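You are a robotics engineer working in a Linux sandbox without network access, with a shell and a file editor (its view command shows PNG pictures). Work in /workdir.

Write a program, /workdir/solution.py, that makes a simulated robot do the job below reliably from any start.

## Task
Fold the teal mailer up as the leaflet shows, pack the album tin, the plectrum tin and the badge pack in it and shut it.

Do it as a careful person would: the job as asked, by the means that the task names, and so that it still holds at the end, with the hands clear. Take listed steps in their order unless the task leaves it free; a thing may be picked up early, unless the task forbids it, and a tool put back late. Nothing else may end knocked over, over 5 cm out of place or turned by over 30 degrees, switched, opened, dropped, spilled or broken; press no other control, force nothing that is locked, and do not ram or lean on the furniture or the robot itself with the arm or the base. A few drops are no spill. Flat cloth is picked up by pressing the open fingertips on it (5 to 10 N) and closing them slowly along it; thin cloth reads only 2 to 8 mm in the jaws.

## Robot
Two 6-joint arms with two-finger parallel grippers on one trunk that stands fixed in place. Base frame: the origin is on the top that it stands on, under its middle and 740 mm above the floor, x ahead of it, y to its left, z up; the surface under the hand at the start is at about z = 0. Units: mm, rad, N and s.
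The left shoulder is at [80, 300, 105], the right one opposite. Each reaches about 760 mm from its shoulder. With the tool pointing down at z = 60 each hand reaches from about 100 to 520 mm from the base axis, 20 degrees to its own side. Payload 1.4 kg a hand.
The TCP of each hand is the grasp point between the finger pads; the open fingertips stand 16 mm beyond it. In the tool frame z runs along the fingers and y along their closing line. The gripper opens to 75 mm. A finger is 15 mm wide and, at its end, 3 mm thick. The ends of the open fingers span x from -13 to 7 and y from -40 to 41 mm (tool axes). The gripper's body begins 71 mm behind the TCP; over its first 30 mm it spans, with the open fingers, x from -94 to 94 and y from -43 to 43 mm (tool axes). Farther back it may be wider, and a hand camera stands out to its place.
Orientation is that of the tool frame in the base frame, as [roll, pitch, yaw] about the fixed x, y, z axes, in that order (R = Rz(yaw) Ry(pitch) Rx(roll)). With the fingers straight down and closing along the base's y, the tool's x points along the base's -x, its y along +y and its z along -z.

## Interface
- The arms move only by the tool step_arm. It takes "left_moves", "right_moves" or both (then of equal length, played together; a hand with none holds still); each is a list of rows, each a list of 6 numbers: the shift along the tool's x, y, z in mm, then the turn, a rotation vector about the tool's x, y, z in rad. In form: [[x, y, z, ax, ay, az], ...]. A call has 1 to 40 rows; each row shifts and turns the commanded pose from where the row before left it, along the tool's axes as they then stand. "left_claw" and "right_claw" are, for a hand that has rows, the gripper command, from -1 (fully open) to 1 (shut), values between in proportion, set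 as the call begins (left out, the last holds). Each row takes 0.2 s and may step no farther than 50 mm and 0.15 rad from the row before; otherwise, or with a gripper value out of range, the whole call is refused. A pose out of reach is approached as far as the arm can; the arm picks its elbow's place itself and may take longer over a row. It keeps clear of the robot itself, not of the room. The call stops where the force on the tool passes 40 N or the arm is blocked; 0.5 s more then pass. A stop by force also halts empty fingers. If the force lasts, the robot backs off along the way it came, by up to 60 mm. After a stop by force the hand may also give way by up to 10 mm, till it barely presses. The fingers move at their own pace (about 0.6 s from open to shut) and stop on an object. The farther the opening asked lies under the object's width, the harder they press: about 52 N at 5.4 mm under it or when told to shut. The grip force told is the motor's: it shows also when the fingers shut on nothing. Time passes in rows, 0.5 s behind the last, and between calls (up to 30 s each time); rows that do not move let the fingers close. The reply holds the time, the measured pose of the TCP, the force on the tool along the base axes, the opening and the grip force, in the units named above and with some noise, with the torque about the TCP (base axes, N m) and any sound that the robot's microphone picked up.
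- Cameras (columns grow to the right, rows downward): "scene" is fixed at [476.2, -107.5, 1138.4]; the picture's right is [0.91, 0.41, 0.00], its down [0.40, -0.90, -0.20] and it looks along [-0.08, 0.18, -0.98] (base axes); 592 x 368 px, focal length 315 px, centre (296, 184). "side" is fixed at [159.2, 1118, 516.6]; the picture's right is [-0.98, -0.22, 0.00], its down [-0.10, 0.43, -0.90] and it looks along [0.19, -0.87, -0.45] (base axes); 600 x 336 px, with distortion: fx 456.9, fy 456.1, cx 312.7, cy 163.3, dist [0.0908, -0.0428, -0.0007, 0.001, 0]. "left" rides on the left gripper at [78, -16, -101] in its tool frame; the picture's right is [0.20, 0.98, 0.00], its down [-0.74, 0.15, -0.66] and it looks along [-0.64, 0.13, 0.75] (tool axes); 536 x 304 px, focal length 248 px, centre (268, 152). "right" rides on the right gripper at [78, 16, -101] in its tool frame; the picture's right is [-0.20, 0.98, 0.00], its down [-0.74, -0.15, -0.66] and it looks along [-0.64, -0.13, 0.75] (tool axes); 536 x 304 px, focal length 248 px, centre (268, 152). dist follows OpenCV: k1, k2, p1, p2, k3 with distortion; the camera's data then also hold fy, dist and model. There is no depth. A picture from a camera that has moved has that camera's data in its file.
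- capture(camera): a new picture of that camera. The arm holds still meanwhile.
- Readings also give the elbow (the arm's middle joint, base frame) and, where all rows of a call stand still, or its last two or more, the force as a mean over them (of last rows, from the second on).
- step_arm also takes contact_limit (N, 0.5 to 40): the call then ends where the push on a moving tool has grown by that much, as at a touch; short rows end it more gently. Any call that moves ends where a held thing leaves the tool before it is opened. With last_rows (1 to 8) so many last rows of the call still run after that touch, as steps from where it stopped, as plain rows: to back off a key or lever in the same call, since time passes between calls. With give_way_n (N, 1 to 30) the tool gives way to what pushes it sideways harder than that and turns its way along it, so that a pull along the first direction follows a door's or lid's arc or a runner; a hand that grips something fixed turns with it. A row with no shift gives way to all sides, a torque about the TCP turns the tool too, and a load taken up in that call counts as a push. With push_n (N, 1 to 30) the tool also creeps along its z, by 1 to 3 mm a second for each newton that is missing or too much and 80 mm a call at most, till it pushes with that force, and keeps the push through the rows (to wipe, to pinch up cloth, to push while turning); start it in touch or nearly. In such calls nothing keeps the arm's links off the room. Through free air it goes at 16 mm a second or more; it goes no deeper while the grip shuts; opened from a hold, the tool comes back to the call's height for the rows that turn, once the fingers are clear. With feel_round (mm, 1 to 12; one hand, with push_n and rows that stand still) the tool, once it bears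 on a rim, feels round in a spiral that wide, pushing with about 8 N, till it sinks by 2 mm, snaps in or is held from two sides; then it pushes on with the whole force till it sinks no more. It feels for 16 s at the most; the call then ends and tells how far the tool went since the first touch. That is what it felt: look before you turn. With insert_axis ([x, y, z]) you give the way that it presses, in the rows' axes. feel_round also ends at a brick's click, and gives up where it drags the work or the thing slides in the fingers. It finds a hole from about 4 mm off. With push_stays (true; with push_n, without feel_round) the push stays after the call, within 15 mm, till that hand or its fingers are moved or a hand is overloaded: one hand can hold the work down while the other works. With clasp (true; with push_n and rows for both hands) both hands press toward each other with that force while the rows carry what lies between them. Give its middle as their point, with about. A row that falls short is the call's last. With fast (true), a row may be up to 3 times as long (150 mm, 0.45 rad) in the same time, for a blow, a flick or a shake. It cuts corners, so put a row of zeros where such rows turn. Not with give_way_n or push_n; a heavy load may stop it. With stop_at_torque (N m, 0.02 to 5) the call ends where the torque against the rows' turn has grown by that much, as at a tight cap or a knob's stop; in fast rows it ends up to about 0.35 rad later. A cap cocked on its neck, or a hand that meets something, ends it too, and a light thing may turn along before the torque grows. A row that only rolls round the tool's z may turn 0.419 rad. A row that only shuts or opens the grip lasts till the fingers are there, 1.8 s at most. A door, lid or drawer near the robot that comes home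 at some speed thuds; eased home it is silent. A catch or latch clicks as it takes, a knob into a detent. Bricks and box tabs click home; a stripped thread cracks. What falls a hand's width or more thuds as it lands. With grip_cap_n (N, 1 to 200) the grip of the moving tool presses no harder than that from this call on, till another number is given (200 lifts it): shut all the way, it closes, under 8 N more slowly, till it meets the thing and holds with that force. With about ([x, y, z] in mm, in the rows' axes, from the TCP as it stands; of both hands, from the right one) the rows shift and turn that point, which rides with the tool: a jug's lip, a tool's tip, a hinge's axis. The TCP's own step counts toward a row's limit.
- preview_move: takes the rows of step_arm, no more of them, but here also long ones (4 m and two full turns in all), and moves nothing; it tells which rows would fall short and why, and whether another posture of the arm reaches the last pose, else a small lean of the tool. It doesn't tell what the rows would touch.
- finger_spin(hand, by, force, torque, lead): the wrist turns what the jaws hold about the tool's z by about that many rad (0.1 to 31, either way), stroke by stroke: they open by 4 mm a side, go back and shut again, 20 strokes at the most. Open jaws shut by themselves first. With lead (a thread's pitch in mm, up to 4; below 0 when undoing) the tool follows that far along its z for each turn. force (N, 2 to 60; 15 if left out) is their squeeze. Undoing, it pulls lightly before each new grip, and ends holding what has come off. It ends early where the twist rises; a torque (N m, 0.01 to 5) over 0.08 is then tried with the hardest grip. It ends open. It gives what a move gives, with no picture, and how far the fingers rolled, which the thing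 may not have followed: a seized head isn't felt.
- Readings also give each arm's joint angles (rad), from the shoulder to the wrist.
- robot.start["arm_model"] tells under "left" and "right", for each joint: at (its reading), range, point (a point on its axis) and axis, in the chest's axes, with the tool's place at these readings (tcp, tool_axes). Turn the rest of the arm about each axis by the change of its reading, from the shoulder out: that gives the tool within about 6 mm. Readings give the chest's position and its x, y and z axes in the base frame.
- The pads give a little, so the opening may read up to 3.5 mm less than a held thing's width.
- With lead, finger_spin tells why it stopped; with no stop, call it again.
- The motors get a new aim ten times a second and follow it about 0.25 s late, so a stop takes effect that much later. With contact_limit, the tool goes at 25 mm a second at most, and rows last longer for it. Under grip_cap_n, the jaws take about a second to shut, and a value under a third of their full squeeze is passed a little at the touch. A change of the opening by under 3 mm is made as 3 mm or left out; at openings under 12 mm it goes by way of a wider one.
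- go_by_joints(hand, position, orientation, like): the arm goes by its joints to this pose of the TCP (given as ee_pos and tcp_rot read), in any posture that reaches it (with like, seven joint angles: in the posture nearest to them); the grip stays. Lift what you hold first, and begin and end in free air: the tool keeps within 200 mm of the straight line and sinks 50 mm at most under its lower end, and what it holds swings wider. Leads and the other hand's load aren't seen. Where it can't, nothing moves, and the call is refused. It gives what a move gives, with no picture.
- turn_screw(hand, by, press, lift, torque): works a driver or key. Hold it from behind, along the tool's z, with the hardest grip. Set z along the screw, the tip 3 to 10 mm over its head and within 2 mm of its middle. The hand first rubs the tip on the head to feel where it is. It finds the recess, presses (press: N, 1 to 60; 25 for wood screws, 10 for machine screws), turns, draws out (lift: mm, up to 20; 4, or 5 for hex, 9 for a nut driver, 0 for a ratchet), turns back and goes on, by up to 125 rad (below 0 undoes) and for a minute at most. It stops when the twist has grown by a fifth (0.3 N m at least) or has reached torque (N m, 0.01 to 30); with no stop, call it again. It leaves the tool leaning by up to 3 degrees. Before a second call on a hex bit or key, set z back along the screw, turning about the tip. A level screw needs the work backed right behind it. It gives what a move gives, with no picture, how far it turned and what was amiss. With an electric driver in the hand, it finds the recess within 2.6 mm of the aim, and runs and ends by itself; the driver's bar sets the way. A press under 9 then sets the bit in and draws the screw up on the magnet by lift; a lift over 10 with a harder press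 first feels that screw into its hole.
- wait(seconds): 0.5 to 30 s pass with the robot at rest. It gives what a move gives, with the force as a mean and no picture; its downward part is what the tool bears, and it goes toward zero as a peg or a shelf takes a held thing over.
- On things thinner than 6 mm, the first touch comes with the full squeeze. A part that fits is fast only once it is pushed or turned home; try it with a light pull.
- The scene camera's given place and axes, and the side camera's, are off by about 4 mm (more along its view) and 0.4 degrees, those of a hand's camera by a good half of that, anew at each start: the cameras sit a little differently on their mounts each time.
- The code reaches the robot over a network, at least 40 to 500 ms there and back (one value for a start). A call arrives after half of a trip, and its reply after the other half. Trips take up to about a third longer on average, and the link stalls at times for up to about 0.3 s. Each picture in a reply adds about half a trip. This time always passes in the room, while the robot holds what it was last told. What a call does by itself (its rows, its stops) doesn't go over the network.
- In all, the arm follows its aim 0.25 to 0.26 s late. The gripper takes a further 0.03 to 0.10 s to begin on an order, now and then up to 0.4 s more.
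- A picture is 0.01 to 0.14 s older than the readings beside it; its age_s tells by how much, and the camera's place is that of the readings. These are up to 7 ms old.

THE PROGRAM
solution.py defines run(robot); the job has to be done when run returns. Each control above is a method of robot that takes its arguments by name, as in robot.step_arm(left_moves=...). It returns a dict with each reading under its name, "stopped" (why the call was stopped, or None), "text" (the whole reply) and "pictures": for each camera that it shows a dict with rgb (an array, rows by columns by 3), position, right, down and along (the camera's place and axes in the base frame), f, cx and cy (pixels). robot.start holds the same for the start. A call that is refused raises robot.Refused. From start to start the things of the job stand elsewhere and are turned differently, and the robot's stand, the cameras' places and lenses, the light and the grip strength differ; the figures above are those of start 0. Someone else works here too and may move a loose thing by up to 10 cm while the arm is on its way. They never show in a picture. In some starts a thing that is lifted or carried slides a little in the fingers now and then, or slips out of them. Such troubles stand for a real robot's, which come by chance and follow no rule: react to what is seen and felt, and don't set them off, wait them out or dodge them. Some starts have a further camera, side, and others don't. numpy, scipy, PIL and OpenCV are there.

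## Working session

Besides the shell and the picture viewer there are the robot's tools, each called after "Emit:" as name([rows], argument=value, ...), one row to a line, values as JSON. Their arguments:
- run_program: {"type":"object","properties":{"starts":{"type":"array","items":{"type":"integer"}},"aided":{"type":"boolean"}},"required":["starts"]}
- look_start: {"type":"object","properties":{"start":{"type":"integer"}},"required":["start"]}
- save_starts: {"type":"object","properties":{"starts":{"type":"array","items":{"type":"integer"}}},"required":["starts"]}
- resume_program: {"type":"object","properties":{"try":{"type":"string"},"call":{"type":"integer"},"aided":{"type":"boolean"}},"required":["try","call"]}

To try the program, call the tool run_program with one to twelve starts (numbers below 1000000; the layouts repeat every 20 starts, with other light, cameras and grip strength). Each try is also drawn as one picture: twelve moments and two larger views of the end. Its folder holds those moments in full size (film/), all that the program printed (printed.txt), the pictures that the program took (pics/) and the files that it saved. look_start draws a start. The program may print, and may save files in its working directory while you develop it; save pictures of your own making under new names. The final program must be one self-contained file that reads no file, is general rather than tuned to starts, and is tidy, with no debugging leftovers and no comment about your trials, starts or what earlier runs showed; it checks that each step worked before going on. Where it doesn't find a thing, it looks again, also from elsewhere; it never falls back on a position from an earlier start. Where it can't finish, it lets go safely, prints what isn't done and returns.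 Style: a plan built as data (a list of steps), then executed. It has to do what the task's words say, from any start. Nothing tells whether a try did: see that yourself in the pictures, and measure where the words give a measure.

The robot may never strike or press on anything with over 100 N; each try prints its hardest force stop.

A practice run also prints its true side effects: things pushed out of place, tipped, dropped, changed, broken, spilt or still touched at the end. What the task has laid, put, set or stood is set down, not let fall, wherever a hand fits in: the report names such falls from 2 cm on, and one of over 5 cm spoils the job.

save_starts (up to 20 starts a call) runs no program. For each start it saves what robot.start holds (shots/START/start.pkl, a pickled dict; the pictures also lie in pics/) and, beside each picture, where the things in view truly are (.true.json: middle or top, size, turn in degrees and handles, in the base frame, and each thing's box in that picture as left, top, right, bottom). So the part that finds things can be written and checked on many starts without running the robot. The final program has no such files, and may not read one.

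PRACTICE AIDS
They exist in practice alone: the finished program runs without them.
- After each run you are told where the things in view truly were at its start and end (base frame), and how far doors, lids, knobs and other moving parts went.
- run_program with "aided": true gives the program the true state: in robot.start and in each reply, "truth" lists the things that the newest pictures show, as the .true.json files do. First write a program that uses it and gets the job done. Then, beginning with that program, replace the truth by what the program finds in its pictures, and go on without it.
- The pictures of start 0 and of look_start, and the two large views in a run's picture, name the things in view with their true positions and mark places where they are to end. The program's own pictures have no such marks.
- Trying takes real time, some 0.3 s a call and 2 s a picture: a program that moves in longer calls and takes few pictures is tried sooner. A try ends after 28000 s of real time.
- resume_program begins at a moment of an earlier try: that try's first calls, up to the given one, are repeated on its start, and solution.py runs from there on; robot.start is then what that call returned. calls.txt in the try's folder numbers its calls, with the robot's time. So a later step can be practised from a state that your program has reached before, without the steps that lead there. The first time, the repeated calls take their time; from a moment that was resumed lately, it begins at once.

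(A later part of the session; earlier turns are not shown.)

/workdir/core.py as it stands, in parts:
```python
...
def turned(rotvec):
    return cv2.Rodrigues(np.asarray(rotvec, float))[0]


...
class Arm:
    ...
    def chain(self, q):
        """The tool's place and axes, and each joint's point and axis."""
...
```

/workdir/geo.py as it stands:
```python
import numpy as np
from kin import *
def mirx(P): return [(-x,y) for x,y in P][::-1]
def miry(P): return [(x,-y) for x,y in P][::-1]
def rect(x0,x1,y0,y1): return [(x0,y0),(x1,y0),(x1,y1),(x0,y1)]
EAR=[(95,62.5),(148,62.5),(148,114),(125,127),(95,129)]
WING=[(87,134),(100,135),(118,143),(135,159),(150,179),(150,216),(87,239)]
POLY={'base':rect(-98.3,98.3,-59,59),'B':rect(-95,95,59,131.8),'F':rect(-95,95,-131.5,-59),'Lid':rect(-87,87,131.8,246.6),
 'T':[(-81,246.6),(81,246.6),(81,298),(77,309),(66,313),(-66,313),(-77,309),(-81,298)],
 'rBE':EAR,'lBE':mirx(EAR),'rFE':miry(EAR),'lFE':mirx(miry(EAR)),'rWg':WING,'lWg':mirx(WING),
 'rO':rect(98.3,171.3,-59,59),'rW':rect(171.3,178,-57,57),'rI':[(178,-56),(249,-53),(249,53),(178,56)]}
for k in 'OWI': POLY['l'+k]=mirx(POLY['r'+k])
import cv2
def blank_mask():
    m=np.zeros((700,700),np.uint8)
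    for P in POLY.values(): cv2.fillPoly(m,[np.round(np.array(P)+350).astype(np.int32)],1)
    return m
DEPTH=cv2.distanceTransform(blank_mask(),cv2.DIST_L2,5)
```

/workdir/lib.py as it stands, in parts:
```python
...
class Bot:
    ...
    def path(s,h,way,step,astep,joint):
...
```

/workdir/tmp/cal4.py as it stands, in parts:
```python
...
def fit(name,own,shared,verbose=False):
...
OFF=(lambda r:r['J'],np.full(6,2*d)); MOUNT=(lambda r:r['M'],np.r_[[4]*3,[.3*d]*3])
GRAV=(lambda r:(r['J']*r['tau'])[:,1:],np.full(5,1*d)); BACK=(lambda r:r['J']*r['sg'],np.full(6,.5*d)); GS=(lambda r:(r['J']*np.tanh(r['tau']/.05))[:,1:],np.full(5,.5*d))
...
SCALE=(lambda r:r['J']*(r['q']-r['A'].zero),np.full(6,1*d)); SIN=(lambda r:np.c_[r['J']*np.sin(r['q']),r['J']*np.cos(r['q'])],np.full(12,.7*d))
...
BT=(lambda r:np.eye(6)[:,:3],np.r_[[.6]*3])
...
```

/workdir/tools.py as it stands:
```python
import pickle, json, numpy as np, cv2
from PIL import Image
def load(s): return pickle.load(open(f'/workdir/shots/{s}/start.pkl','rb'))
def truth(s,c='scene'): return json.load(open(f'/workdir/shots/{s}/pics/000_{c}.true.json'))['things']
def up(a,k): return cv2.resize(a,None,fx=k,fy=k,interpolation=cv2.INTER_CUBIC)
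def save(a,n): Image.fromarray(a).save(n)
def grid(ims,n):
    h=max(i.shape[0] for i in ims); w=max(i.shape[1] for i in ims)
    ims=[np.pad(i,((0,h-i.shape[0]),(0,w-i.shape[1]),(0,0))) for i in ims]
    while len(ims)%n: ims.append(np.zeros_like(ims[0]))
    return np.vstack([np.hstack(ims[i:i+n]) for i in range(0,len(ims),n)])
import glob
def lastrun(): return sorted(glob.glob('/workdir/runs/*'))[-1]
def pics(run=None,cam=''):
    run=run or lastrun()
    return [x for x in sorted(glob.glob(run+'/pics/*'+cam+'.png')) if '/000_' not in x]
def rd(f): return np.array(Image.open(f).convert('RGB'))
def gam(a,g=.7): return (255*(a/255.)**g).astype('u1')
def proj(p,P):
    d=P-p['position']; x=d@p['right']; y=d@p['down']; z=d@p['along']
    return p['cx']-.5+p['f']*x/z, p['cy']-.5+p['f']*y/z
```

View /workdir/tmp/a.png

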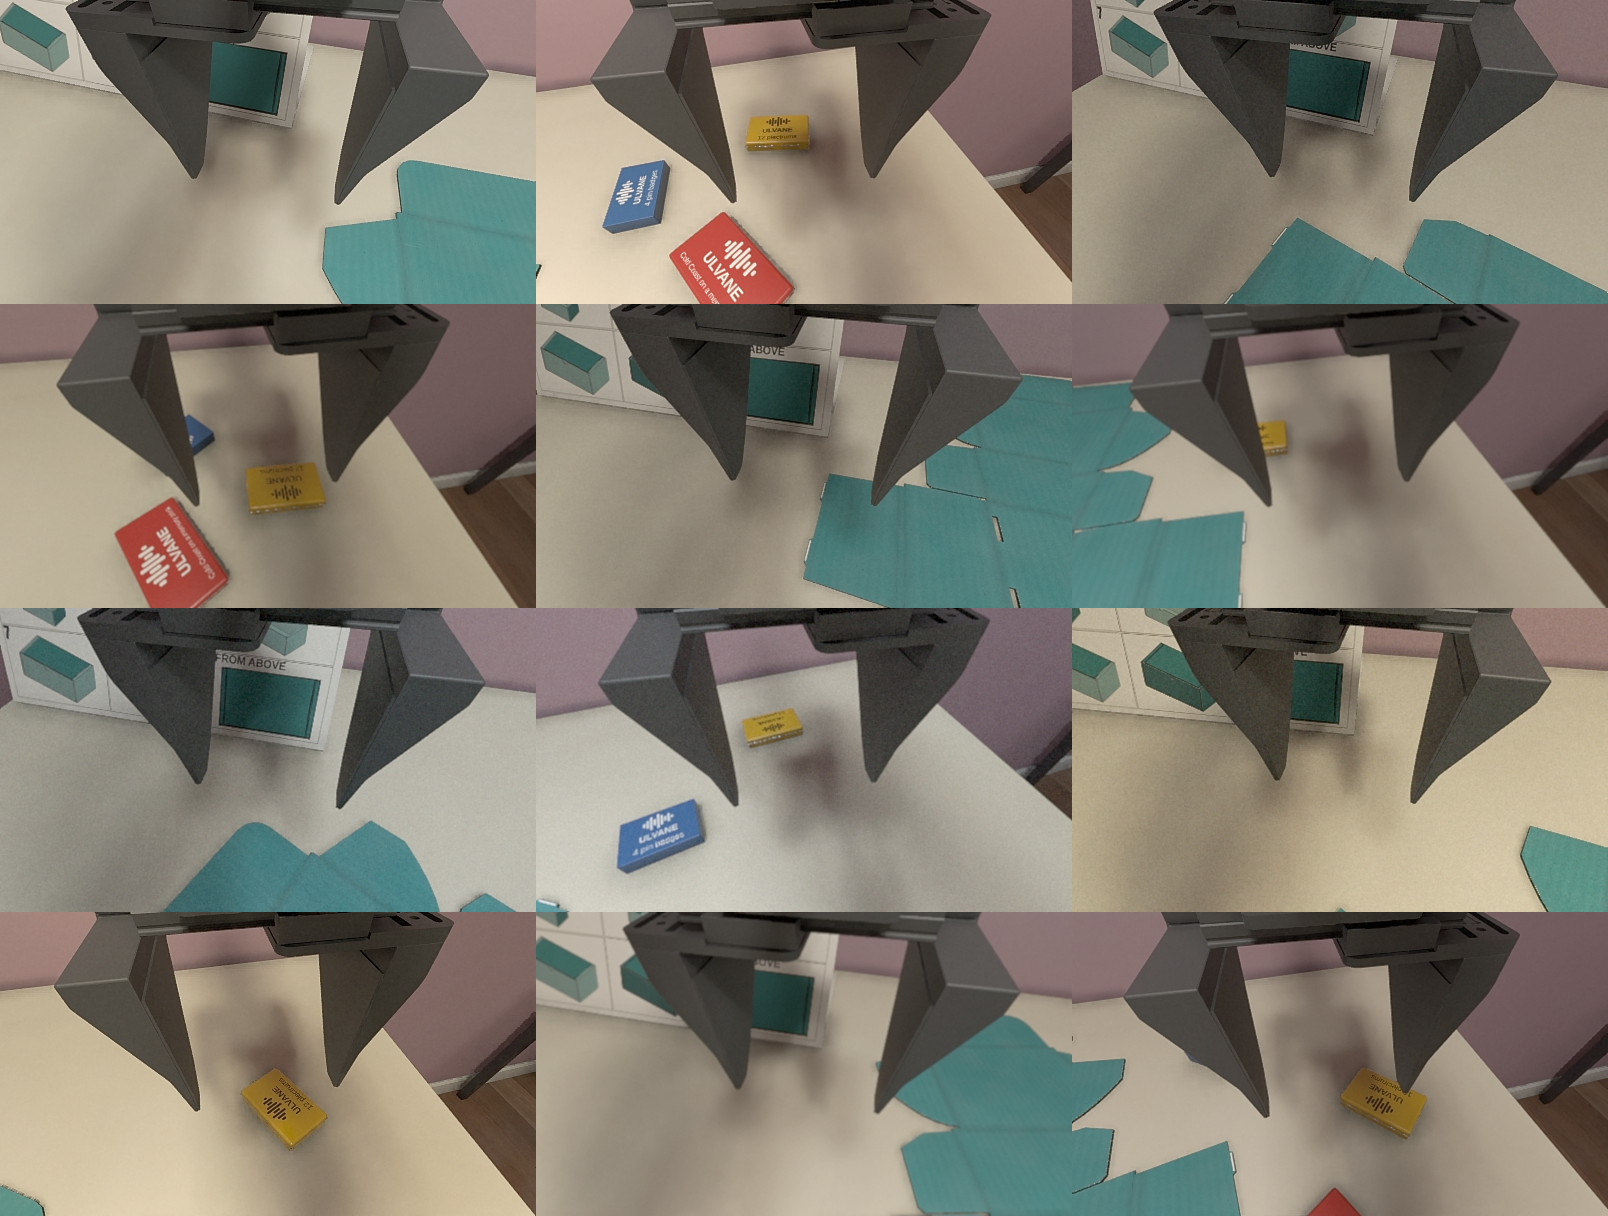

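```bash
cd /workdir; cat > tmp/fr.py <<'E'
import sys; sys.path.insert(0,'/workdir')
from dbg import *
np.set_printoptions(precision=2,suppress=True,linewidth=190)
data=pickle.load(open('/workdir/tmp/cal3.pkl','rb'))
for s,h,R in data:
    e=np.degrees([r['q']-r['qc'] for r in R[1:]]); dq=np.degrees(np.diff([r['qc'] for r in R],axis=0)); sg=np.sign(dq); tau=np.array([r['tau'] for r in R[1:]])
    out=[]
    for j in range(6):
        k=np.abs(dq[:,j])>3; A=np.c_[sg[k,j],np.ones(k.sum())]; x=np.linalg.lstsq(A,e[k,j],rcond=None)[0]; out.append((*x,(e[k,j]-A@x).std()))
    print(s,h[0],*np.array(out).T)
s,h,R=data[0]
e=np.degrees([r['q']-r['qc'] for r in R[1:]]); dq=np.degrees(np.diff([r['qc'] for r in R],axis=0))
for a,b,r in zip(e,dq,R[1:]): print(a,b.round(),r['tau'])
E
python tmp/fr.py; ls runs/047_start0 runs/048_start0; tail -3 runs/047_start0/calls.txt; ls -la --time-style=full-iso runs/048_start*/cal.pkl runs/048_start*/calls.txt; ls -ld --time-style=full-iso runs/04[3-8]*
```

```text
0 l [-0.19 -0.61 -0.57 -0.7  -0.45 -0.44] [-0.04  0.1   0.08 -0.08 -0.03  0.01] [0.15 0.23 0.26 0.2  0.12 0.24]
0 r [-0.31 -0.69 -0.48 -0.57 -0.44 -0.35] [-0.05  0.14 -0.12  0.08 -0.03 -0.12] [0.11 0.19 0.21 0.18 0.11 0.08]
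2 l [-0.24 -0.75 -0.53 -0.46 -0.42 -0.49] [ 0.    0.11  0.01 -0.05  0.01  0.09] [0.2  0.27 0.45 0.29 0.11 0.22]
2 r [-0.2  -0.66 -0.44 -0.32 -0.54 -0.36] [-0.1   0.07  0.1  -0.09 -0.03 -0.19] [0.2  0.28 0.57 0.32 0.12 0.21]
5 l [-0.21 -0.84 -0.55 -0.41 -0.56 -0.42] [ 0.01 -0.01  0.13  0.06  0.02 -0.04] [0.15 0.29 0.44 0.29 0.16 0.18]
5 r [-0.15 -0.72 -0.47 -0.49 -0.62 -0.37] [-0.08  0.08  0.15 -0.08  0.04 -0.1 ] [0.14 0.24 0.41 0.28 0.13 0.2 ]
9 l [-0.23 -0.6  -0.53 -0.47 -0.5  -0.42] [-0.11 -0.1   0.2  -0.05 -0.07 -0.14] [0.09 0.25 0.22 0.12 0.16 0.15]
9 r [-0.18 -0.78 -0.63 -0.62 -0.59 -0.37] [-0.02 -0.09  0.24 -0.14 -0.03 -0.03] [0.05 0.2  0.38 0.28 0.11 0.14]
[ 0.36 -0.17  0.42  0.56 -0.31  0.6 ] [-11.  15.  -8. -11.   6. -62.] [ 0.    5.2   5.88  0.27  0.06 -0.  ]
[-0.21  0.58 -0.5  -0.54 -0.37 -0.36] [ 7. -6.  3. 11.  8.  6.] [ 0.    4.18  5.72  0.06 -0.01 -0.01]
[-0.26 -0.75  0.79  0.58  0.47 -0.57] [  5.  22. -15. -13. -25. 113.] [ 0.    7.25  5.69  0.16  0.41 -0.06]
[-0.03  0.46 -0.21 -0.77 -0.57  0.1 ] [ -27.  -30.   22.    8.   18. -136.] [0.   3.2  5.96 0.29 0.05 0.01]
[-0.51  0.31 -0.27  0.82 -0.24 -0.82] [ 30.  -0.   1. -17.   1. 157.] [ 0.    3.43  6.25  0.59  0.27 -0.06]
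[-0.05 -0.76  1.03 -1.22 -0.48 -0.27] [ 21.  20. -14.  12.  11.  34.] [ 0.    5.82  5.82  0.26  0.2  -0.  ]
[ 0.16 -0.37  0.47 -0.63  0.34  0.53] [ -11.    6.   -7.   13.   -4. -151.] [ 0.    6.41  5.38 -0.2  -0.   -0.03]
[-0.3   1.09  0.4  -0.56 -0.66  0.52] [ 17.  -8. -15.   3.  35. -14.] [ 0.    5.99  5.92  0.3  -0.33  0.04]
[ 0.15  0.91 -0.99  0.78  0.37  0.21] [-37. -17.  33. -18. -38.  -1.] [0.   3.53 6.01 0.35 0.01 0.01]
[-0.21 -0.11  0.48 -0.7  -0.68  0.2 ] [  1.   2.  -7.   7.   6. -21.] [ 0.    3.7   6.08  0.39 -0.05  0.02]
[-0.03 -0.51  0.92 -1.01  0.5  -0.01] [ 12.  28. -23.  12.  -4.  73.] [ 0.    7.28  5.49 -0.17  0.08 -0.03]
[ 0.54  0.54 -0.24  0.34 -0.26  0.73] [ -3. -27.  34. -31.  10. -57.] [ 0.    3.96  6.1   0.54 -0.11  0.03]
[ 0.1  -0.2   0.72 -0.87  0.42 -0.53] [ -4.   2. -10.  26. -21.   5.] [ 0.    3.86  5.75  0.08  0.09 -0.02]
runs/047_start0:
calls.txt
data.pkl
film
film.png
pics
printed.txt
solution.py
state.pkl

runs/048_start0:
cal.pkl
calls.txt
data.pkl
film
film.png
pics
printed.txt
solution.py
state.pkl
356 527.1 s capture
357 537.7 s wait
358 537.7 s capture
-rw-r--r-- 1 agent agent 14480204 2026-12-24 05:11:49.215514275 +0000 runs/048_start0/cal.pkl
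-rw-r--r-- 1 agent agent     1111 1970-01-01 00:00:00.000000000 +0000 runs/048_start0/calls.txt
-rw-r--r-- 1 agent agent 14480203 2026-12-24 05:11:43.107514018 +0000 runs/048_start2/cal.pkl
-rw-r--r-- 1 agent agent     1113 1970-01-01 00:00:00.000000000 +0000 runs/048_start2/calls.txt
-rw-r--r-- 1 agent agent 14480140 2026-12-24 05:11:58.003514646 +0000 runs/048_start5/cal.pkl
-rw-r--r-- 1 agent agent     1124 1970-01-01 00:00:00.000000000 +0000 runs/048_start5/calls.txt
-rw-r--r-- 1 agent agent 14480483 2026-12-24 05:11:37.431513778 +0000 runs/048_start9/cal.pkl
-rw-r--r-- 1 agent agent     1113 1970-01-01 00:00:00.000000000 +0000 runs/048_start9/calls.txt
drwxr-xr-x 4 agent agent 4096 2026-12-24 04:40:30.023435014 +0000 runs/043_start0
drwxr-xr-x 4 agent agent 4096 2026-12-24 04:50:45.691460982 +0000 runs/044_start0
drwxr-xr-x 4 agent agent 4096 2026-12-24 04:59:00.079481834 +0000 runs/045_start0
drwxr-xr-x 4 agent agent 4096 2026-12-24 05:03:13.355492517 +0000 runs/046_start0
drwxr-xr-x 4 agent agent 4096 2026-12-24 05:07:30.671503370 +0000 runs/047_start0
drwxr-xr-x 4 agent agent 4096 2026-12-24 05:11:57.323514617 +0000 runs/048_start0
drwxr-xr-x 4 agent agent 4096 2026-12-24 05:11:50.647514336 +0000 runs/048_start2
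drwxr-xr-x 4 agent agent 4096 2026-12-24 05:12:05.899514979 +0000 runs/048_start5
drwxr-xr-x 4 agent agent 4096 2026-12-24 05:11:45.247514108 +0000 runs/048_start9
```

```bash
cd /workdir; cat > tmp/cal5.py <<'E'
from cal4 import *
def frames(r):
    A=r['A']; R=np.eye(3); out=[R]
    for ax,c in zip(A.axes,r['q']-A.zero): R=R@turned(ax*c); out.append(R)
    return out
for _,_,R in data:
    for r in R: r['fr']=frames(r); r['pts']=r['A'].chain(r['q'])[2]
LT=lambda k,s=3:(lambda r:np.vstack([r['fr'][k],np.zeros((3,3))]),np.full(3,s))
LR=lambda k,s=.5:(lambda r:np.vstack([np.cross(r['fr'][k].T,r['cam']-r['pts'][k]).T,r['fr'][k]]),np.full(3,s*d))
B=[OFF,MOUNT,BT]; S=[GRAV,BACK]
for k in range(6): fit('T%d'%k,B+[LT(k)],S); fit('R%d'%k,B+[LR(k)],S)
fit('T0+R0',B+[LT(0),LR(0)],S)
for k in range(1,6): fit('T0R0+T%d'%k,B+[LT(0),LR(0),LT(k)],S); fit('T0R0+R%d'%k,B+[LT(0),LR(0),LR(k)],S)
fit('T0R0 scale',B+[LT(0),LR(0),SCALE],S);fit('T0R0 sin',B+[LT(0),LR(0),SIN],S);fit('T0R0 ownback',B+[LT(0),LR(0),BACK],S)
SIN1=(lambda r:np.c_[r['J'][:,0]*np.sin(r['q'][0]),r['J'][:,0]*np.cos(r['q'][0])],np.full(2,3*d))
fit('sin1',B+[SIN1],S,True)
E
cd tmp; python cal5.py | cut -c1-150
```

```text
T0                     chi 1.55 tip [1.09 1.03 1.15] deg [0.25 0.31 0.18] | [ 0.05 -0.05  0.27  0.33  0.96 -0.17 -0.   -0.   -0.06 -0.07 -0.05]
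R0                     chi 1.35 tip [1.11 1.13 0.96] deg [0.23 0.27 0.17] | [ 0.06  0.14  0.27  0.88  0.52 -0.16 -0.03 -0.01 -0.04 -0.07 -0.04]
T1                     chi 1.66 tip [1.14 1.1  1.11] deg [0.24 0.28 0.19] | [ 0.03  0.01  0.2   0.23  1.11 -0.16 -0.    0.   -0.06 -0.08 -0.05]
R1                     chi 1.68 tip [1.15 1.11 1.21] deg [0.26 0.29 0.18] | [ 0.06  0.05  0.19  0.44  0.74 -0.16 -0.01 -0.   -0.06 -0.07 -0.05]
T2                     chi 1.67 tip [1.12 1.03 1.21] deg [0.24 0.3  0.19] | [ 0.06  0.02  0.29  0.3   0.93 -0.16  0.01  0.02 -0.05 -0.08 -0.05]
R2                     chi 1.74 tip [1.18 1.06 1.23] deg [0.27 0.29 0.19] | [ 0.06  0.05  0.2   0.43  1.29 -0.16 -0.01 -0.   -0.06 -0.07 -0.04]
T3                     chi 1.69 tip [1.16 1.13 1.16] deg [0.24 0.29 0.19] | [ 0.05  0.02  0.28  0.41  0.94 -0.16 -0.01 -0.   -0.06 -0.08 -0.04]
R3                     chi 1.73 tip [1.15 1.22 1.23] deg [0.25 0.3  0.18] | [ 0.06  0.05  0.2   0.45  0.97 -0.17 -0.01 -0.01 -0.06 -0.07 -0.05]
T4                     chi 1.66 tip [1.14 1.08 1.14] deg [0.24 0.29 0.19] | [ 0.04 -0.08  0.38  0.35  0.94 -0.16 -0.01 -0.   -0.06 -0.08 -0.05]
R4                     chi 1.70 tip [1.13 1.16 1.18] deg [0.24 0.3  0.19] | [ 0.05  0.01  0.26  0.41  1.05 -0.17 -0.   -0.   -0.06 -0.07 -0.04]
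T5                     chi 1.61 tip [1.13 1.06 1.18] deg [0.24 0.28 0.19] | [ 0.04 -0.09  0.32  0.31  1.02 -0.16 -0.01  0.   -0.05 -0.08 -0.05]
R5                     chi 1.69 tip [1.15 1.1  1.2 ] deg [0.25 0.3  0.19] | [ 0.05  0.05  0.17  0.4   1.94 -0.17 -0.01 -0.   -0.06 -0.07 -0.04]
T0+R0                  chi 1.11 tip [1.02 0.99 0.86] deg [0.23 0.28 0.16] | [ 0.05  0.05  0.36  0.76  0.53 -0.16 -0.02 -0.   -0.04 -0.06 -0.05]
T0R0+T1                chi 1.09 tip [1.   0.97 0.82] deg [0.22 0.28 0.16] | [ 0.04  0.04  0.32  0.65  0.69 -0.16 -0.02 -0.   -0.04 -0.06 -0.05]
T0R0+R1                chi 1.11 tip [1.02 0.99 0.85] deg [0.23 0.29 0.16] | [ 0.05  0.04  0.37  0.76  0.54 -0.16 -0.02 -0.   -0.04 -0.06 -0.05]
T0R0+T2                chi 1.08 tip [0.97 0.93 0.85] deg [0.22 0.29 0.16] | [ 0.05  0.02  0.4   0.66  0.56 -0.16 -0.02  0.01 -0.04 -0.06 -0.05]
T0R0+R2                chi 1.10 tip [1.02 0.97 0.85] deg [0.23 0.29 0.16] | [ 0.05  0.04  0.36  0.75  0.69 -0.16 -0.02 -0.   -0.04 -0.06 -0.05]
T0R0+T3                chi 1.10 tip [1.01 0.99 0.84] deg [0.22 0.29 0.16] | [ 0.05  0.02  0.36  0.71  0.62 -0.16 -0.02 -0.   -0.04 -0.06 -0.05]
T0R0+R3                chi 1.10 tip [0.99 0.99 0.85] deg [0.23 0.29 0.16] | [ 0.05  0.03  0.38  0.7   0.61 -0.16 -0.02 -0.01 -0.04 -0.06 -0.05]
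T0R0+T4                chi 1.08 tip [0.97 0.96 0.8 ] deg [0.22 0.28 0.16] | [ 0.04 -0.1   0.5   0.66  0.6  -0.16 -0.03 -0.01 -0.04 -0.06 -0.05]
T0R0+R4                chi 1.09 tip [1.   0.99 0.83] deg [0.23 0.28 0.16] | [ 0.05  0.01  0.39  0.7   0.63 -0.16 -0.02 -0.   -0.04 -0.06 -0.05]
T0R0+T5                chi 1.10 tip [1.   0.97 0.8 ] deg [0.22 0.28 0.16] | [ 0.04 -0.08  0.47  0.73  0.57 -0.16 -0.03 -0.01 -0.04 -0.06 -0.05]
T0R0+R5                chi 1.11 tip [1.02 0.98 0.84] deg [0.22 0.28 0.16] | [ 0.05  0.03  0.37  0.74  1.26 -0.17 -0.02 -0.   -0.04 -0.06 -0.05]
T0R0 scale             chi 1.08 tip [0.93 0.97 0.86] deg [0.22 0.28 0.15] | [ 0.04  0.04  0.26  0.83  0.1  -0.16 -0.02  0.01 -0.03 -0.07 -0.05]
T0R0 sin               chi 1.07 tip [0.92 0.94 0.84] deg [0.23 0.27 0.14] | [ 0.03  0.05  0.27  0.76 -0.25 -0.16 -0.02  0.   -0.03 -0.07 -0.05]
T0R0 ownback           chi 1.09 tip [0.97 0.96 0.85] deg [0.22 0.28 0.15] | [ 0.04  0.03  0.37  0.6   0.54 -0.15 -0.02 -0.01 -0.03 -0.06 -0.04]
sin1                   chi 1.74 tip [1.14 1.09 1.24] deg [0.27 0.3  0.19] | [ 0.05  0.07  0.14  0.43  0.83 -0.16 -0.01 -0.01 -0.06 -0.07 -0.05]
[[-1.18  0.28 -0.6   2.63 -0.93  1.23 -4.85  0.41  5.11 -0.13 -0.17 -0.04  6.66 -0.53 -0.52 -0.42  0.17]
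 [-0.92  0.11 -0.63 -0.9  -1.23 -0.58 -1.09  0.8  -0.05  0.2  -0.38 -0.02 -5.53 -0.75 -0.33  0.27  0.58]
 [-0.34 -0.57  0.03 -0.08  1.69  0.77 -2.63  0.15  2.47  0.17  0.12 -0.02 -0.15 -0.64 -0.32  0.25  0.77]
 [ 0.54 -1.08  0.05 -0.46  1.56  2.53 -0.4  -1.28 -2.07 -0.17  0.03  0.08 -0.59  0.35 -0.28  0.15 -0.13]
 [ 1.73 -1.35  0.91 -2.21 -0.9  -1.3  -0.2   0.28 -2.5  -0.23  0.18  0.05 -3.2  -1.56 -0.88 -1.07 -1.38]
 [-1.17 -1.01  0.85 -1.41  0.31  1.76 -0.99 -1.12 -2.5   0.55 -0.45  0.06 -3.    0.38 -0.11  0.95  0.82]
 [-0.16  0.09 -0.22  0.79  0.97  0.03 -1.74  0.88  1.12 -0.27 -0.24 -0.03  2.37 -1.15 -0.13 -0.36  0.57]
 [ 1.96 -0.43 -1.   -1.54  3.57 -0.71 -1.22  1.23  0.02 -0.03  0.03 -0.04 -3.09  1.3  -0.3  -0.33 -0.24]]
```

```bash
cd /workdir; for r in 037 038 039 043 044 045 047; do echo $r $(ls runs/${r}_start0/pics | grep png | grep -v scene | tr '\n' ' '); done; python - <<'E'
import sys; sys.path.insert(0,'/workdir')
from tools import *
fs=[f for r in ('038','039','043','044','045','047') for f in pics(f'/workdir/runs/{r}_start0') if 'left' in f or 'right' in f]
print(len(fs))
sc=[pics(f'/workdir/runs/{r}_start0','scene')[-1] for r in ('037','038','043')]
ims=[gam(rd(f))[::-1,::-1] for f in fs[:6]]+[up(gam(rd(f))[90:242,160:428],2) for f in sc]
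save(grid(ims,3),'tmp/a.png')
E
```

```text
037 149_side.png 150_right.png 151_left.png
038 232_side.png
039 263_right.png 268_right.png 270_right.png 273_side.png
043 271_right.png 305_left.png 319_side.png
044
045 394_right.png 395_side.png 406_side.png
047 406_left.png 407_side.png 418_side.png
7
```

View /workdir/tmp/a.png

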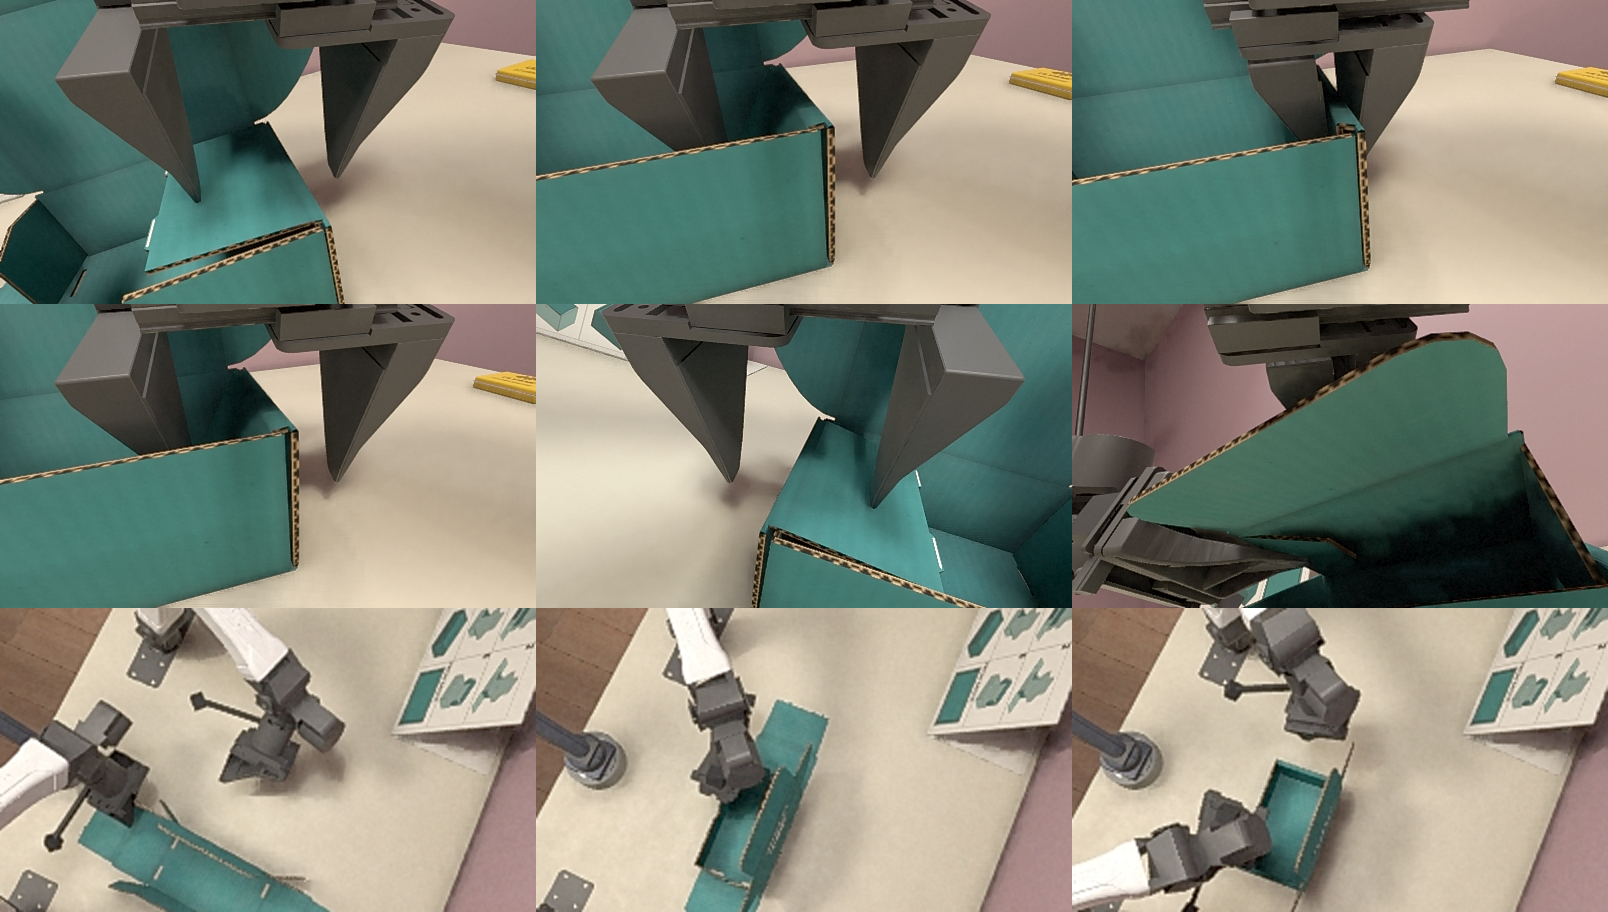

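```bash
cd /workdir; cat model.py; for r in 037 038 039 043 045 047; do echo "#### $r"; sed -n '/^def /,$p' runs/${r}_start0/solution.py; done; grep -h -i "short\|NOTE" runs/0*/printed.txt | cut -c1-260 | sed 's/NOTE [0-9.]*//' | sort | uniq -c | sort -rn | head -14
```

```text
import numpy as np, cv2, pickle
from kin import *
from geo import POLY
def cs(a): return np.cos(np.radians(a)),np.sin(np.radians(a))
# name: parent, hinge point (flat), outward direction
TREE={'base':None,'F':('base',(0,-59),(0,-1)),'B':('base',(0,59),(0,1)),'Lid':('B',(0,131.8),(0,1)),'T':('Lid',(0,246.6),(0,1))}
for s,k in ((1,'r'),(-1,'l')):
    TREE.update({k+'FE':('F',(95*s,0),(s,0)),k+'BE':('B',(95*s,0),(s,0)),k+'Wg':('Lid',(87*s,0),(s,0)),k+'O':('base',(98.3*s,0),(s,0)),k+'W':(k+'O',(171.3*s,0),(s,0)),k+'I':(k+'W',(178*s,0),(s,0))})
def frames(ang):
    T={'base':(np.eye(3),np.array([0,0,1.5]))}
    for k,v in TREE.items():
        if v is None: continue
        R,t=T[v[0]]; h=np.array([*v[1],0.]); r=rodr(np.cross([*v[2],0.],[0,0,1.]),np.radians(ang.get(k,0)))
        T[k]=(R@r,t+R@(h-r@h))
    return T
def pdist(P,poly):
    poly=np.array(poly,float); a=poly; b=np.roll(poly,-1,0); e=b-a
    d=P[:,None,:2]-a; t=np.clip((d*e).sum(2)/(e*e).sum(1),0,1); dd=np.linalg.norm(d-t[...,None]*e,axis=2).min(1)
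    cr=e[:,0]*d[...,1]-e[:,1]*d[...,0]; ins=(cr>=0).all(1)|(cr<=0).all(1)
    return np.where(ins,-dd,dd)
def clear(P,ang,skip=()):
    """least distance of the points to each panel"""
    out={}
    for k,(R,t) in frames(ang).items():
        if k in skip: continue
        Q=(P-t)@R; d=pdist(Q,POLY[k]); z=np.abs(Q[:,2])
        D=np.hypot(np.maximum(d,0),z)-1.5
        near=(d<0)&(z<3.5)
        out[k]=min(D.min(),d[near].min() if near.any() and (Q[d<0,2].min()<0<Q[d<0,2].max()) else 1e3)
    out['table']=P[:,2].min(); return out
def ring(x0,x1,y0,y1,z,st=5):
    xs=np.linspace(x0,x1,max(2,int((x1-x0)/st)+2)); ys=np.linspace(y0,y1,max(2,int(abs(y1-y0)/st)+2))
    return [(x,y,z) for x in xs for y in (y0,y1)]+[(x,y,z) for x in (x0,x1) for y in ys]
def hand(h,w=0,st=6):
    P=[]; H=[0,30,55,68,73,80]
    for k in np.arange(0,80,st):
        x0=np.interp(k,H,[-8,-30,-48,-70,-94,-94]); x1=np.interp(k,H,[7,8,10,11,11,11]); t=np.interp(k,H,[3,10,20,25,27,27])
        if w<4: P+=ring(x0,x1,-t,t,16-k,st)
        else: P+=ring(x0,x1,w/2,w/2+t,16-k,st)+ring(x0,x1,-w/2-t,-w/2,16-k,st)
    for k in (82,93,105): P+=ring(-94,8,-43,43,16-k,st*1.5)
    for k in (115,125): P+=ring(-90,-65,-20,20,16-k,st*2)
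    for k in np.arange(115,215,14): P+=[(-42+31*np.cos(a),31*np.sin(a),16-k) for a in np.linspace(0,6.28,14)]
    c=np.array([84,16 if h=='right' else -16,-108.])
    for k in (-14,0,14): P+=ring(c[0]-14,c[0]+14,c[1]-14,c[1]+14,c[2]+k,st*1.5)
    P+=[tuple(np.array([-8,0,-120.])*(1-f)+c*f) for f in np.linspace(0,1,12)]
    return np.array(P,float)
AM=pickle.load(open('/workdir/shots/0/start.pkl','rb'))['arm_model']; KIN={h:Kin(AM[h]) for h in ('left','right')}
def reach(h,p,R,q0=None):
    K=KIN[h]; best=None
    for q in ([q0] if q0 is not None else [])+[K.at,np.r_[K.at[:5],1.5],np.r_[K.at[:5],-1.5]]:
        q,e=K.ik(p,R,q)
        if best is None or e<best[1]: best=(q,e)
        if e<.5: break
    return best[0],best[1],K.margin(best[0])
def draw(ang,clouds,views=((-60,25),(0,89.9),(0,5),(-90,5)),sc=1.3,ctr=(0,0,70),size=(520,420)):
    ims=[]; T=frames(ang)
    for az,el in views:
        ca,sa=cs(az); ce,se=cs(el); f=np.array([sa*ce,ca*ce,-se]); r=np.array([ca,-sa,0]); d=np.cross(f,r); V=np.array([r,d,f])
        im=np.full((size[1],size[0],3),255,np.uint8); pr=lambda P:((np.array(P)-ctr)@V.T*sc+[size[0]/2,size[1]/2,0])
        L=[]
        for k,(R,t) in T.items():
            Q=pr(np.c_[np.array(POLY[k],float),np.zeros(len(POLY[k]))]@R.T+t); L.append((Q[:,2].mean(),Q))
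        for _,Q in sorted(L,key=lambda x:-x[0]):
            q=Q[:,:2].round().astype('i4'); o=im.copy(); cv2.fillPoly(o,[q],(120,200,200)); im=cv2.addWeighted(o,.45,im,.55,0); cv2.polylines(im,[q],1,(0,90,90),1,16)
        for P,col in zip(clouds,((220,0,0),(0,0,220),(0,140,0),(200,0,200))):
            for x,y,_ in pr(P): cv2.circle(im,(int(x),int(y)),0,col,-1)
        ims.append(im)
    return ims
#### 037
def run(robot):
    b=Bot(robot,'032'); L=Loc(b); at=L.at; u=np.array([0,1.,0]); R=lean(-u,50,180); hg=(-55,59,0); h='left'
    P=lambda a,r,n=None: loaded(b,h,at(arcp(hg,u,r,a)[0],R),L.M@arcp(hg,u,r,a)[1]*(n or 240/r))
    for a,n in ((150,12),(155,20),(150,8),(155,20),(160,25),(155,10),(162,25),(165,29)):
        b.move(left=[P(a,63,n)],step=8); L.rep((a,n),h)
    b.see('side'); b.see('right'); b.see('left')
    b.move(left=[at((-55,30,45),R),at((-55,70,70),R),at((-55,150,90),R)],step=15); L.rep('rest',h)
    unhold(L,'right'); print(angs(b.see()))
#### 038
def run(robot):
    b=Bot(robot,'037'); b.see()
    turn(b); L=Loc(b)
    run_path(L,'left',BE,'BE'); run_path(L,'left',FE,'FE'); print(angs(b.see()))
    swap(b,'left'); L=Loc(b)
    run_path(L,'right',BE,'BE'); run_path(L,'right',FE,'FE'); b.see('side')
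    print(angs(b.see())); L=Loc(b)
    set_front(L,'left',87); print(angs(b.see()))
    run_path(L,'right',NUDGE,'nudge'); print(angs(b.see()))
    side_wall(b,'right')
    b.see('side'); print(angs(b.see()))
#### 039
def run(robot):
    b=Bot(robot,'038'); b.see()
    side_wall(b,'right')
    b.see('side'); print(angs(b.see()))
#### 043
def run(robot):
    b=Bot(robot,'039'); L=Loc(b)
    latch(L,'right')
    swap(b,'right'); L=Loc(b); print(angs(b.last))
    side_wall(b,'left'); print(angs(b.see())); b.see('side')
    letgo(b,'right'); print(angs(b.see()))
#### 045
def run(robot):
    b=Bot(robot,'044'); L=Loc(b)
    wing(L,'left',z=134); letgo(b,'right'); L=Loc(b); shut(L); b.see('side'); print(angs(b.see()))
#### 047
def run(robot):
    b=Bot(robot,'045'); L=Loc(b); shut2(L); b.see('side'); robot.wait(seconds=10); print(angs(b.see()))
      3  ['heard: click, click']
      1  ['stops so far: 1, the hardest at 40 N', 'stopped in row 7 (left hand): the force on the tool passed its limit at 40 N (the readings are from after the stop); the commanded pose is now the measured one']
      1  ['stops so far: 1, the hardest at 40 N', 'stopped in row 3 (right hand): the force on the tool passed its limit at 40 N (the readings are from after the stop); the commanded pose is now the measured one']
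      1  ['stops so far: 1, the hardest at 40 N', 'stopped in row 2 (right hand): the force on the tool passed its limit at 40 N (the readings are from after the stop); the commanded pose is now the measured one']
      1  ['stopped in row 5 (right hand): the held thing left the tool; the commanded pose is now the measured one']
      1  ['stopped in row 2 (right hand): the held thing left the tool; the commanded pose is now the measured one']
      1  ['right hand out of reach, approached as far as the arm can: row 3 (row 3: the arm would meet the other arm; short by 4.0 mm and 0.0 rad)']
      1  ['right hand out of reach, approached as far as the arm can: row 10 (row 10: the arm would meet the other arm; short by 2.0 mm and 0.122 rad)']
      1  ['right hand out of reach, approached as far as the arm can: row 1 (row 1: the arm would meet the other arm; short by 4.0 mm and 0.0 rad)']
      1  ['right hand out of reach, approached as far as the arm can: row 1 (row 1: joint 6 at its end (1 is at the shoulder); short by 12.0 mm and 0.07 rad)']
      1  ['left hand out of reach, approached as far as the arm can: row 2 (row 2: the arm would meet the other arm; short by 3.0 mm and 0.017 rad)']
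      1  ['left hand out of reach, approached as far as the arm can: row 2 (row 2: joint 6 at its end (1 is at the shoulder); short by 10.0 mm and 0.07 rad)']
      1  ["left hand out of reach, approached as far as the arm can: row 9 (row 9: the arm would meet the robot's body; short by 4.0 mm and 0.122 rad)"]
```

```bash
cd /workdir; cut -c1-150 runs/037_start0/printed.txt | head -24; grep -l "tuck flap'" runs/0*/solution.py | tail -2; grep -h -B3 -A3 "tuck flap'" $(grep -l "tuck flap'" runs/0*/solution.py | tail -1); grep -h "^tuck flap\|^front wall" runs/0[23]*/printed.txt | tail -5 | cut -c1-230; python - <<'E'
import json
for s in (0,3,7):
    for t in json.load(open(f'/workdir/shots/{s}/pics/000_scene.true.json'))['things']:
        if 'mailer' not in t['name'] and 'tin' not in t['name'] and 'pack' not in t['name']: print(t)
E
```

```text
(150, 12) l [-57.6  12.   36.6] F[-2.2  8.4 10.8] B=139 F=80 Lid=5 T=13 lBE=-5 lFE=-19 lW=1 rBE=-4 | 341,-86,2 -4 t0
(155, 20) l [-59.2   9.5  32.2] F[-1.8  9.4 18.7] B=144 F=80 Lid=5 T=13 lBE=-13 lFE=-19 lW=1 rBE=-13 | 341,-86,2 -4 t0
(150, 8) l [-57.3   9.4  34.3] F[-0.6  5.3  7.7] B=144 F=80 Lid=5 T=13 lBE=-18 lFE=-19 lW=1 rBE=-18 | 341,-86,2 -4 t0
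(155, 20) l [-58.9   8.   30.3] F[-0.8  8.1 18.3] B=146 F=80 Lid=5 T=13 lBE=-22 lFE=-19 lW=1 rBE=-22 | 341,-86,2 -4 t0
(160, 25) l [-61.    7.3  23.9] F[ 0.1  9.5 24.8] B=149 F=77 Lid=4 T=13 lBE=-28 lFE=-19 lW=1 rBE=-28 | 341,-86,2 -4 t0
(155, 10) l [-57.6   7.1  30.8] F[-2.3  6.2  8.1] B=149 F=76 Lid=4 T=13 lBE=-33 lFE=-19 lW=1 rBE=-33 | 341,-86,2 -4 t0
(162, 25) l [-61.1   6.3  21.7] F[-0.5  8.4 24.3] B=152 F=74 Lid=1 T=13 lBE=-39 lFE=-19 lW=1 rBE=-39 | 341,-86,2 -4 t0
(165, 29) l [-64.5   6.7  16.4] F[-0.3  8.7 27. ] B=155 F=74 Lid=-5 T=13 lBE=-50 lFE=-19 lW=1 rBE=-50 | 341,-86,2 -4 t0
rest l [-58.1 149.6  82.9] F[-1.8 -0.4 -3.8] B=93 T=13 lBE=-26 lFE=-19 lW=1 rBE=-26 | 341,-87,2 -4 t0
B=93 F=74 T=13 lBE=-26 lFE=-19 lW=1 rBE=-26 | 342,-87,2 -4 t0
runs/022_start0/solution.py
    b=Bot(robot,'015'); L=Loc(b)
    hold(L,'right',(0,200),lean([0,1,0],25,-170),24); L.rep('hold','right')
    for i in range(3):
        if edge_lift(L,'left',(0,246.6,0),(0,1,0),66.4,180,13,(3,3),'tuck flap')>8: break
    unhold(L,'right'); b.go(right=[L.at((-40,-150,60),ori(180))]); L=Loc(b)
    hold(L,'left',(-40,-25),lean([0,-1,0],28,170),24); L.rep('hold','left')
    for i in range(3):
front wall N13 (3, 3) z0 -1.3 d -8.6 a0 0.1 F[ -3.1 -12.8   0.5] | 1.8 | 14: 8.1 d-9 | 30: 0.9 d-34 rest 0.9  342,-83,2 -4 t0
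front wall N13 (3, 3) z0 -1.3 d -9.2 a0 0.1 F[ -5.2 -12.3   0.9] | 3.4 | 14: 8.9 d-9 | 30: 1.3 d-35 rest 1.3  342,-83,2 -4 t0
front wall N13 (3, 3) z0 -1.3 d -9.8 a0 0.6 F[ -2.3 -12.4   2. ] | 3.6 | 14: 9.5 d-10 | 30: 20.9 d-10 | 45: 34.6 d-8 rest 12.0  342,-82,2 -4 t0
front wall N13 (-4, -8) z0 -0.9 d 0.0 a0 -0.0 F[ -0.1 -13.    7.7] | 0.8 | 10: 5.4 d-6 | 18: 11.0 d-7 | 26: 14.9 d-7 | 34: 25.7 d-8 | 45: 39.7 d-6 rest 14.0  342,-83,2 -4 t0
front wall N13 (-4, -8) z0 -0.8 d 0.6 a0 -0.0 F[ -1.8 -14.7   7. ] | 0.6 | 10: 6.4 d-7 | 18: 12.0 d-8 | 26: 16.9 d-8 | 34: 26.2 d-8 | 45: 10.0 d-24 rest 10.0  342,-83,2 -4 t0
```

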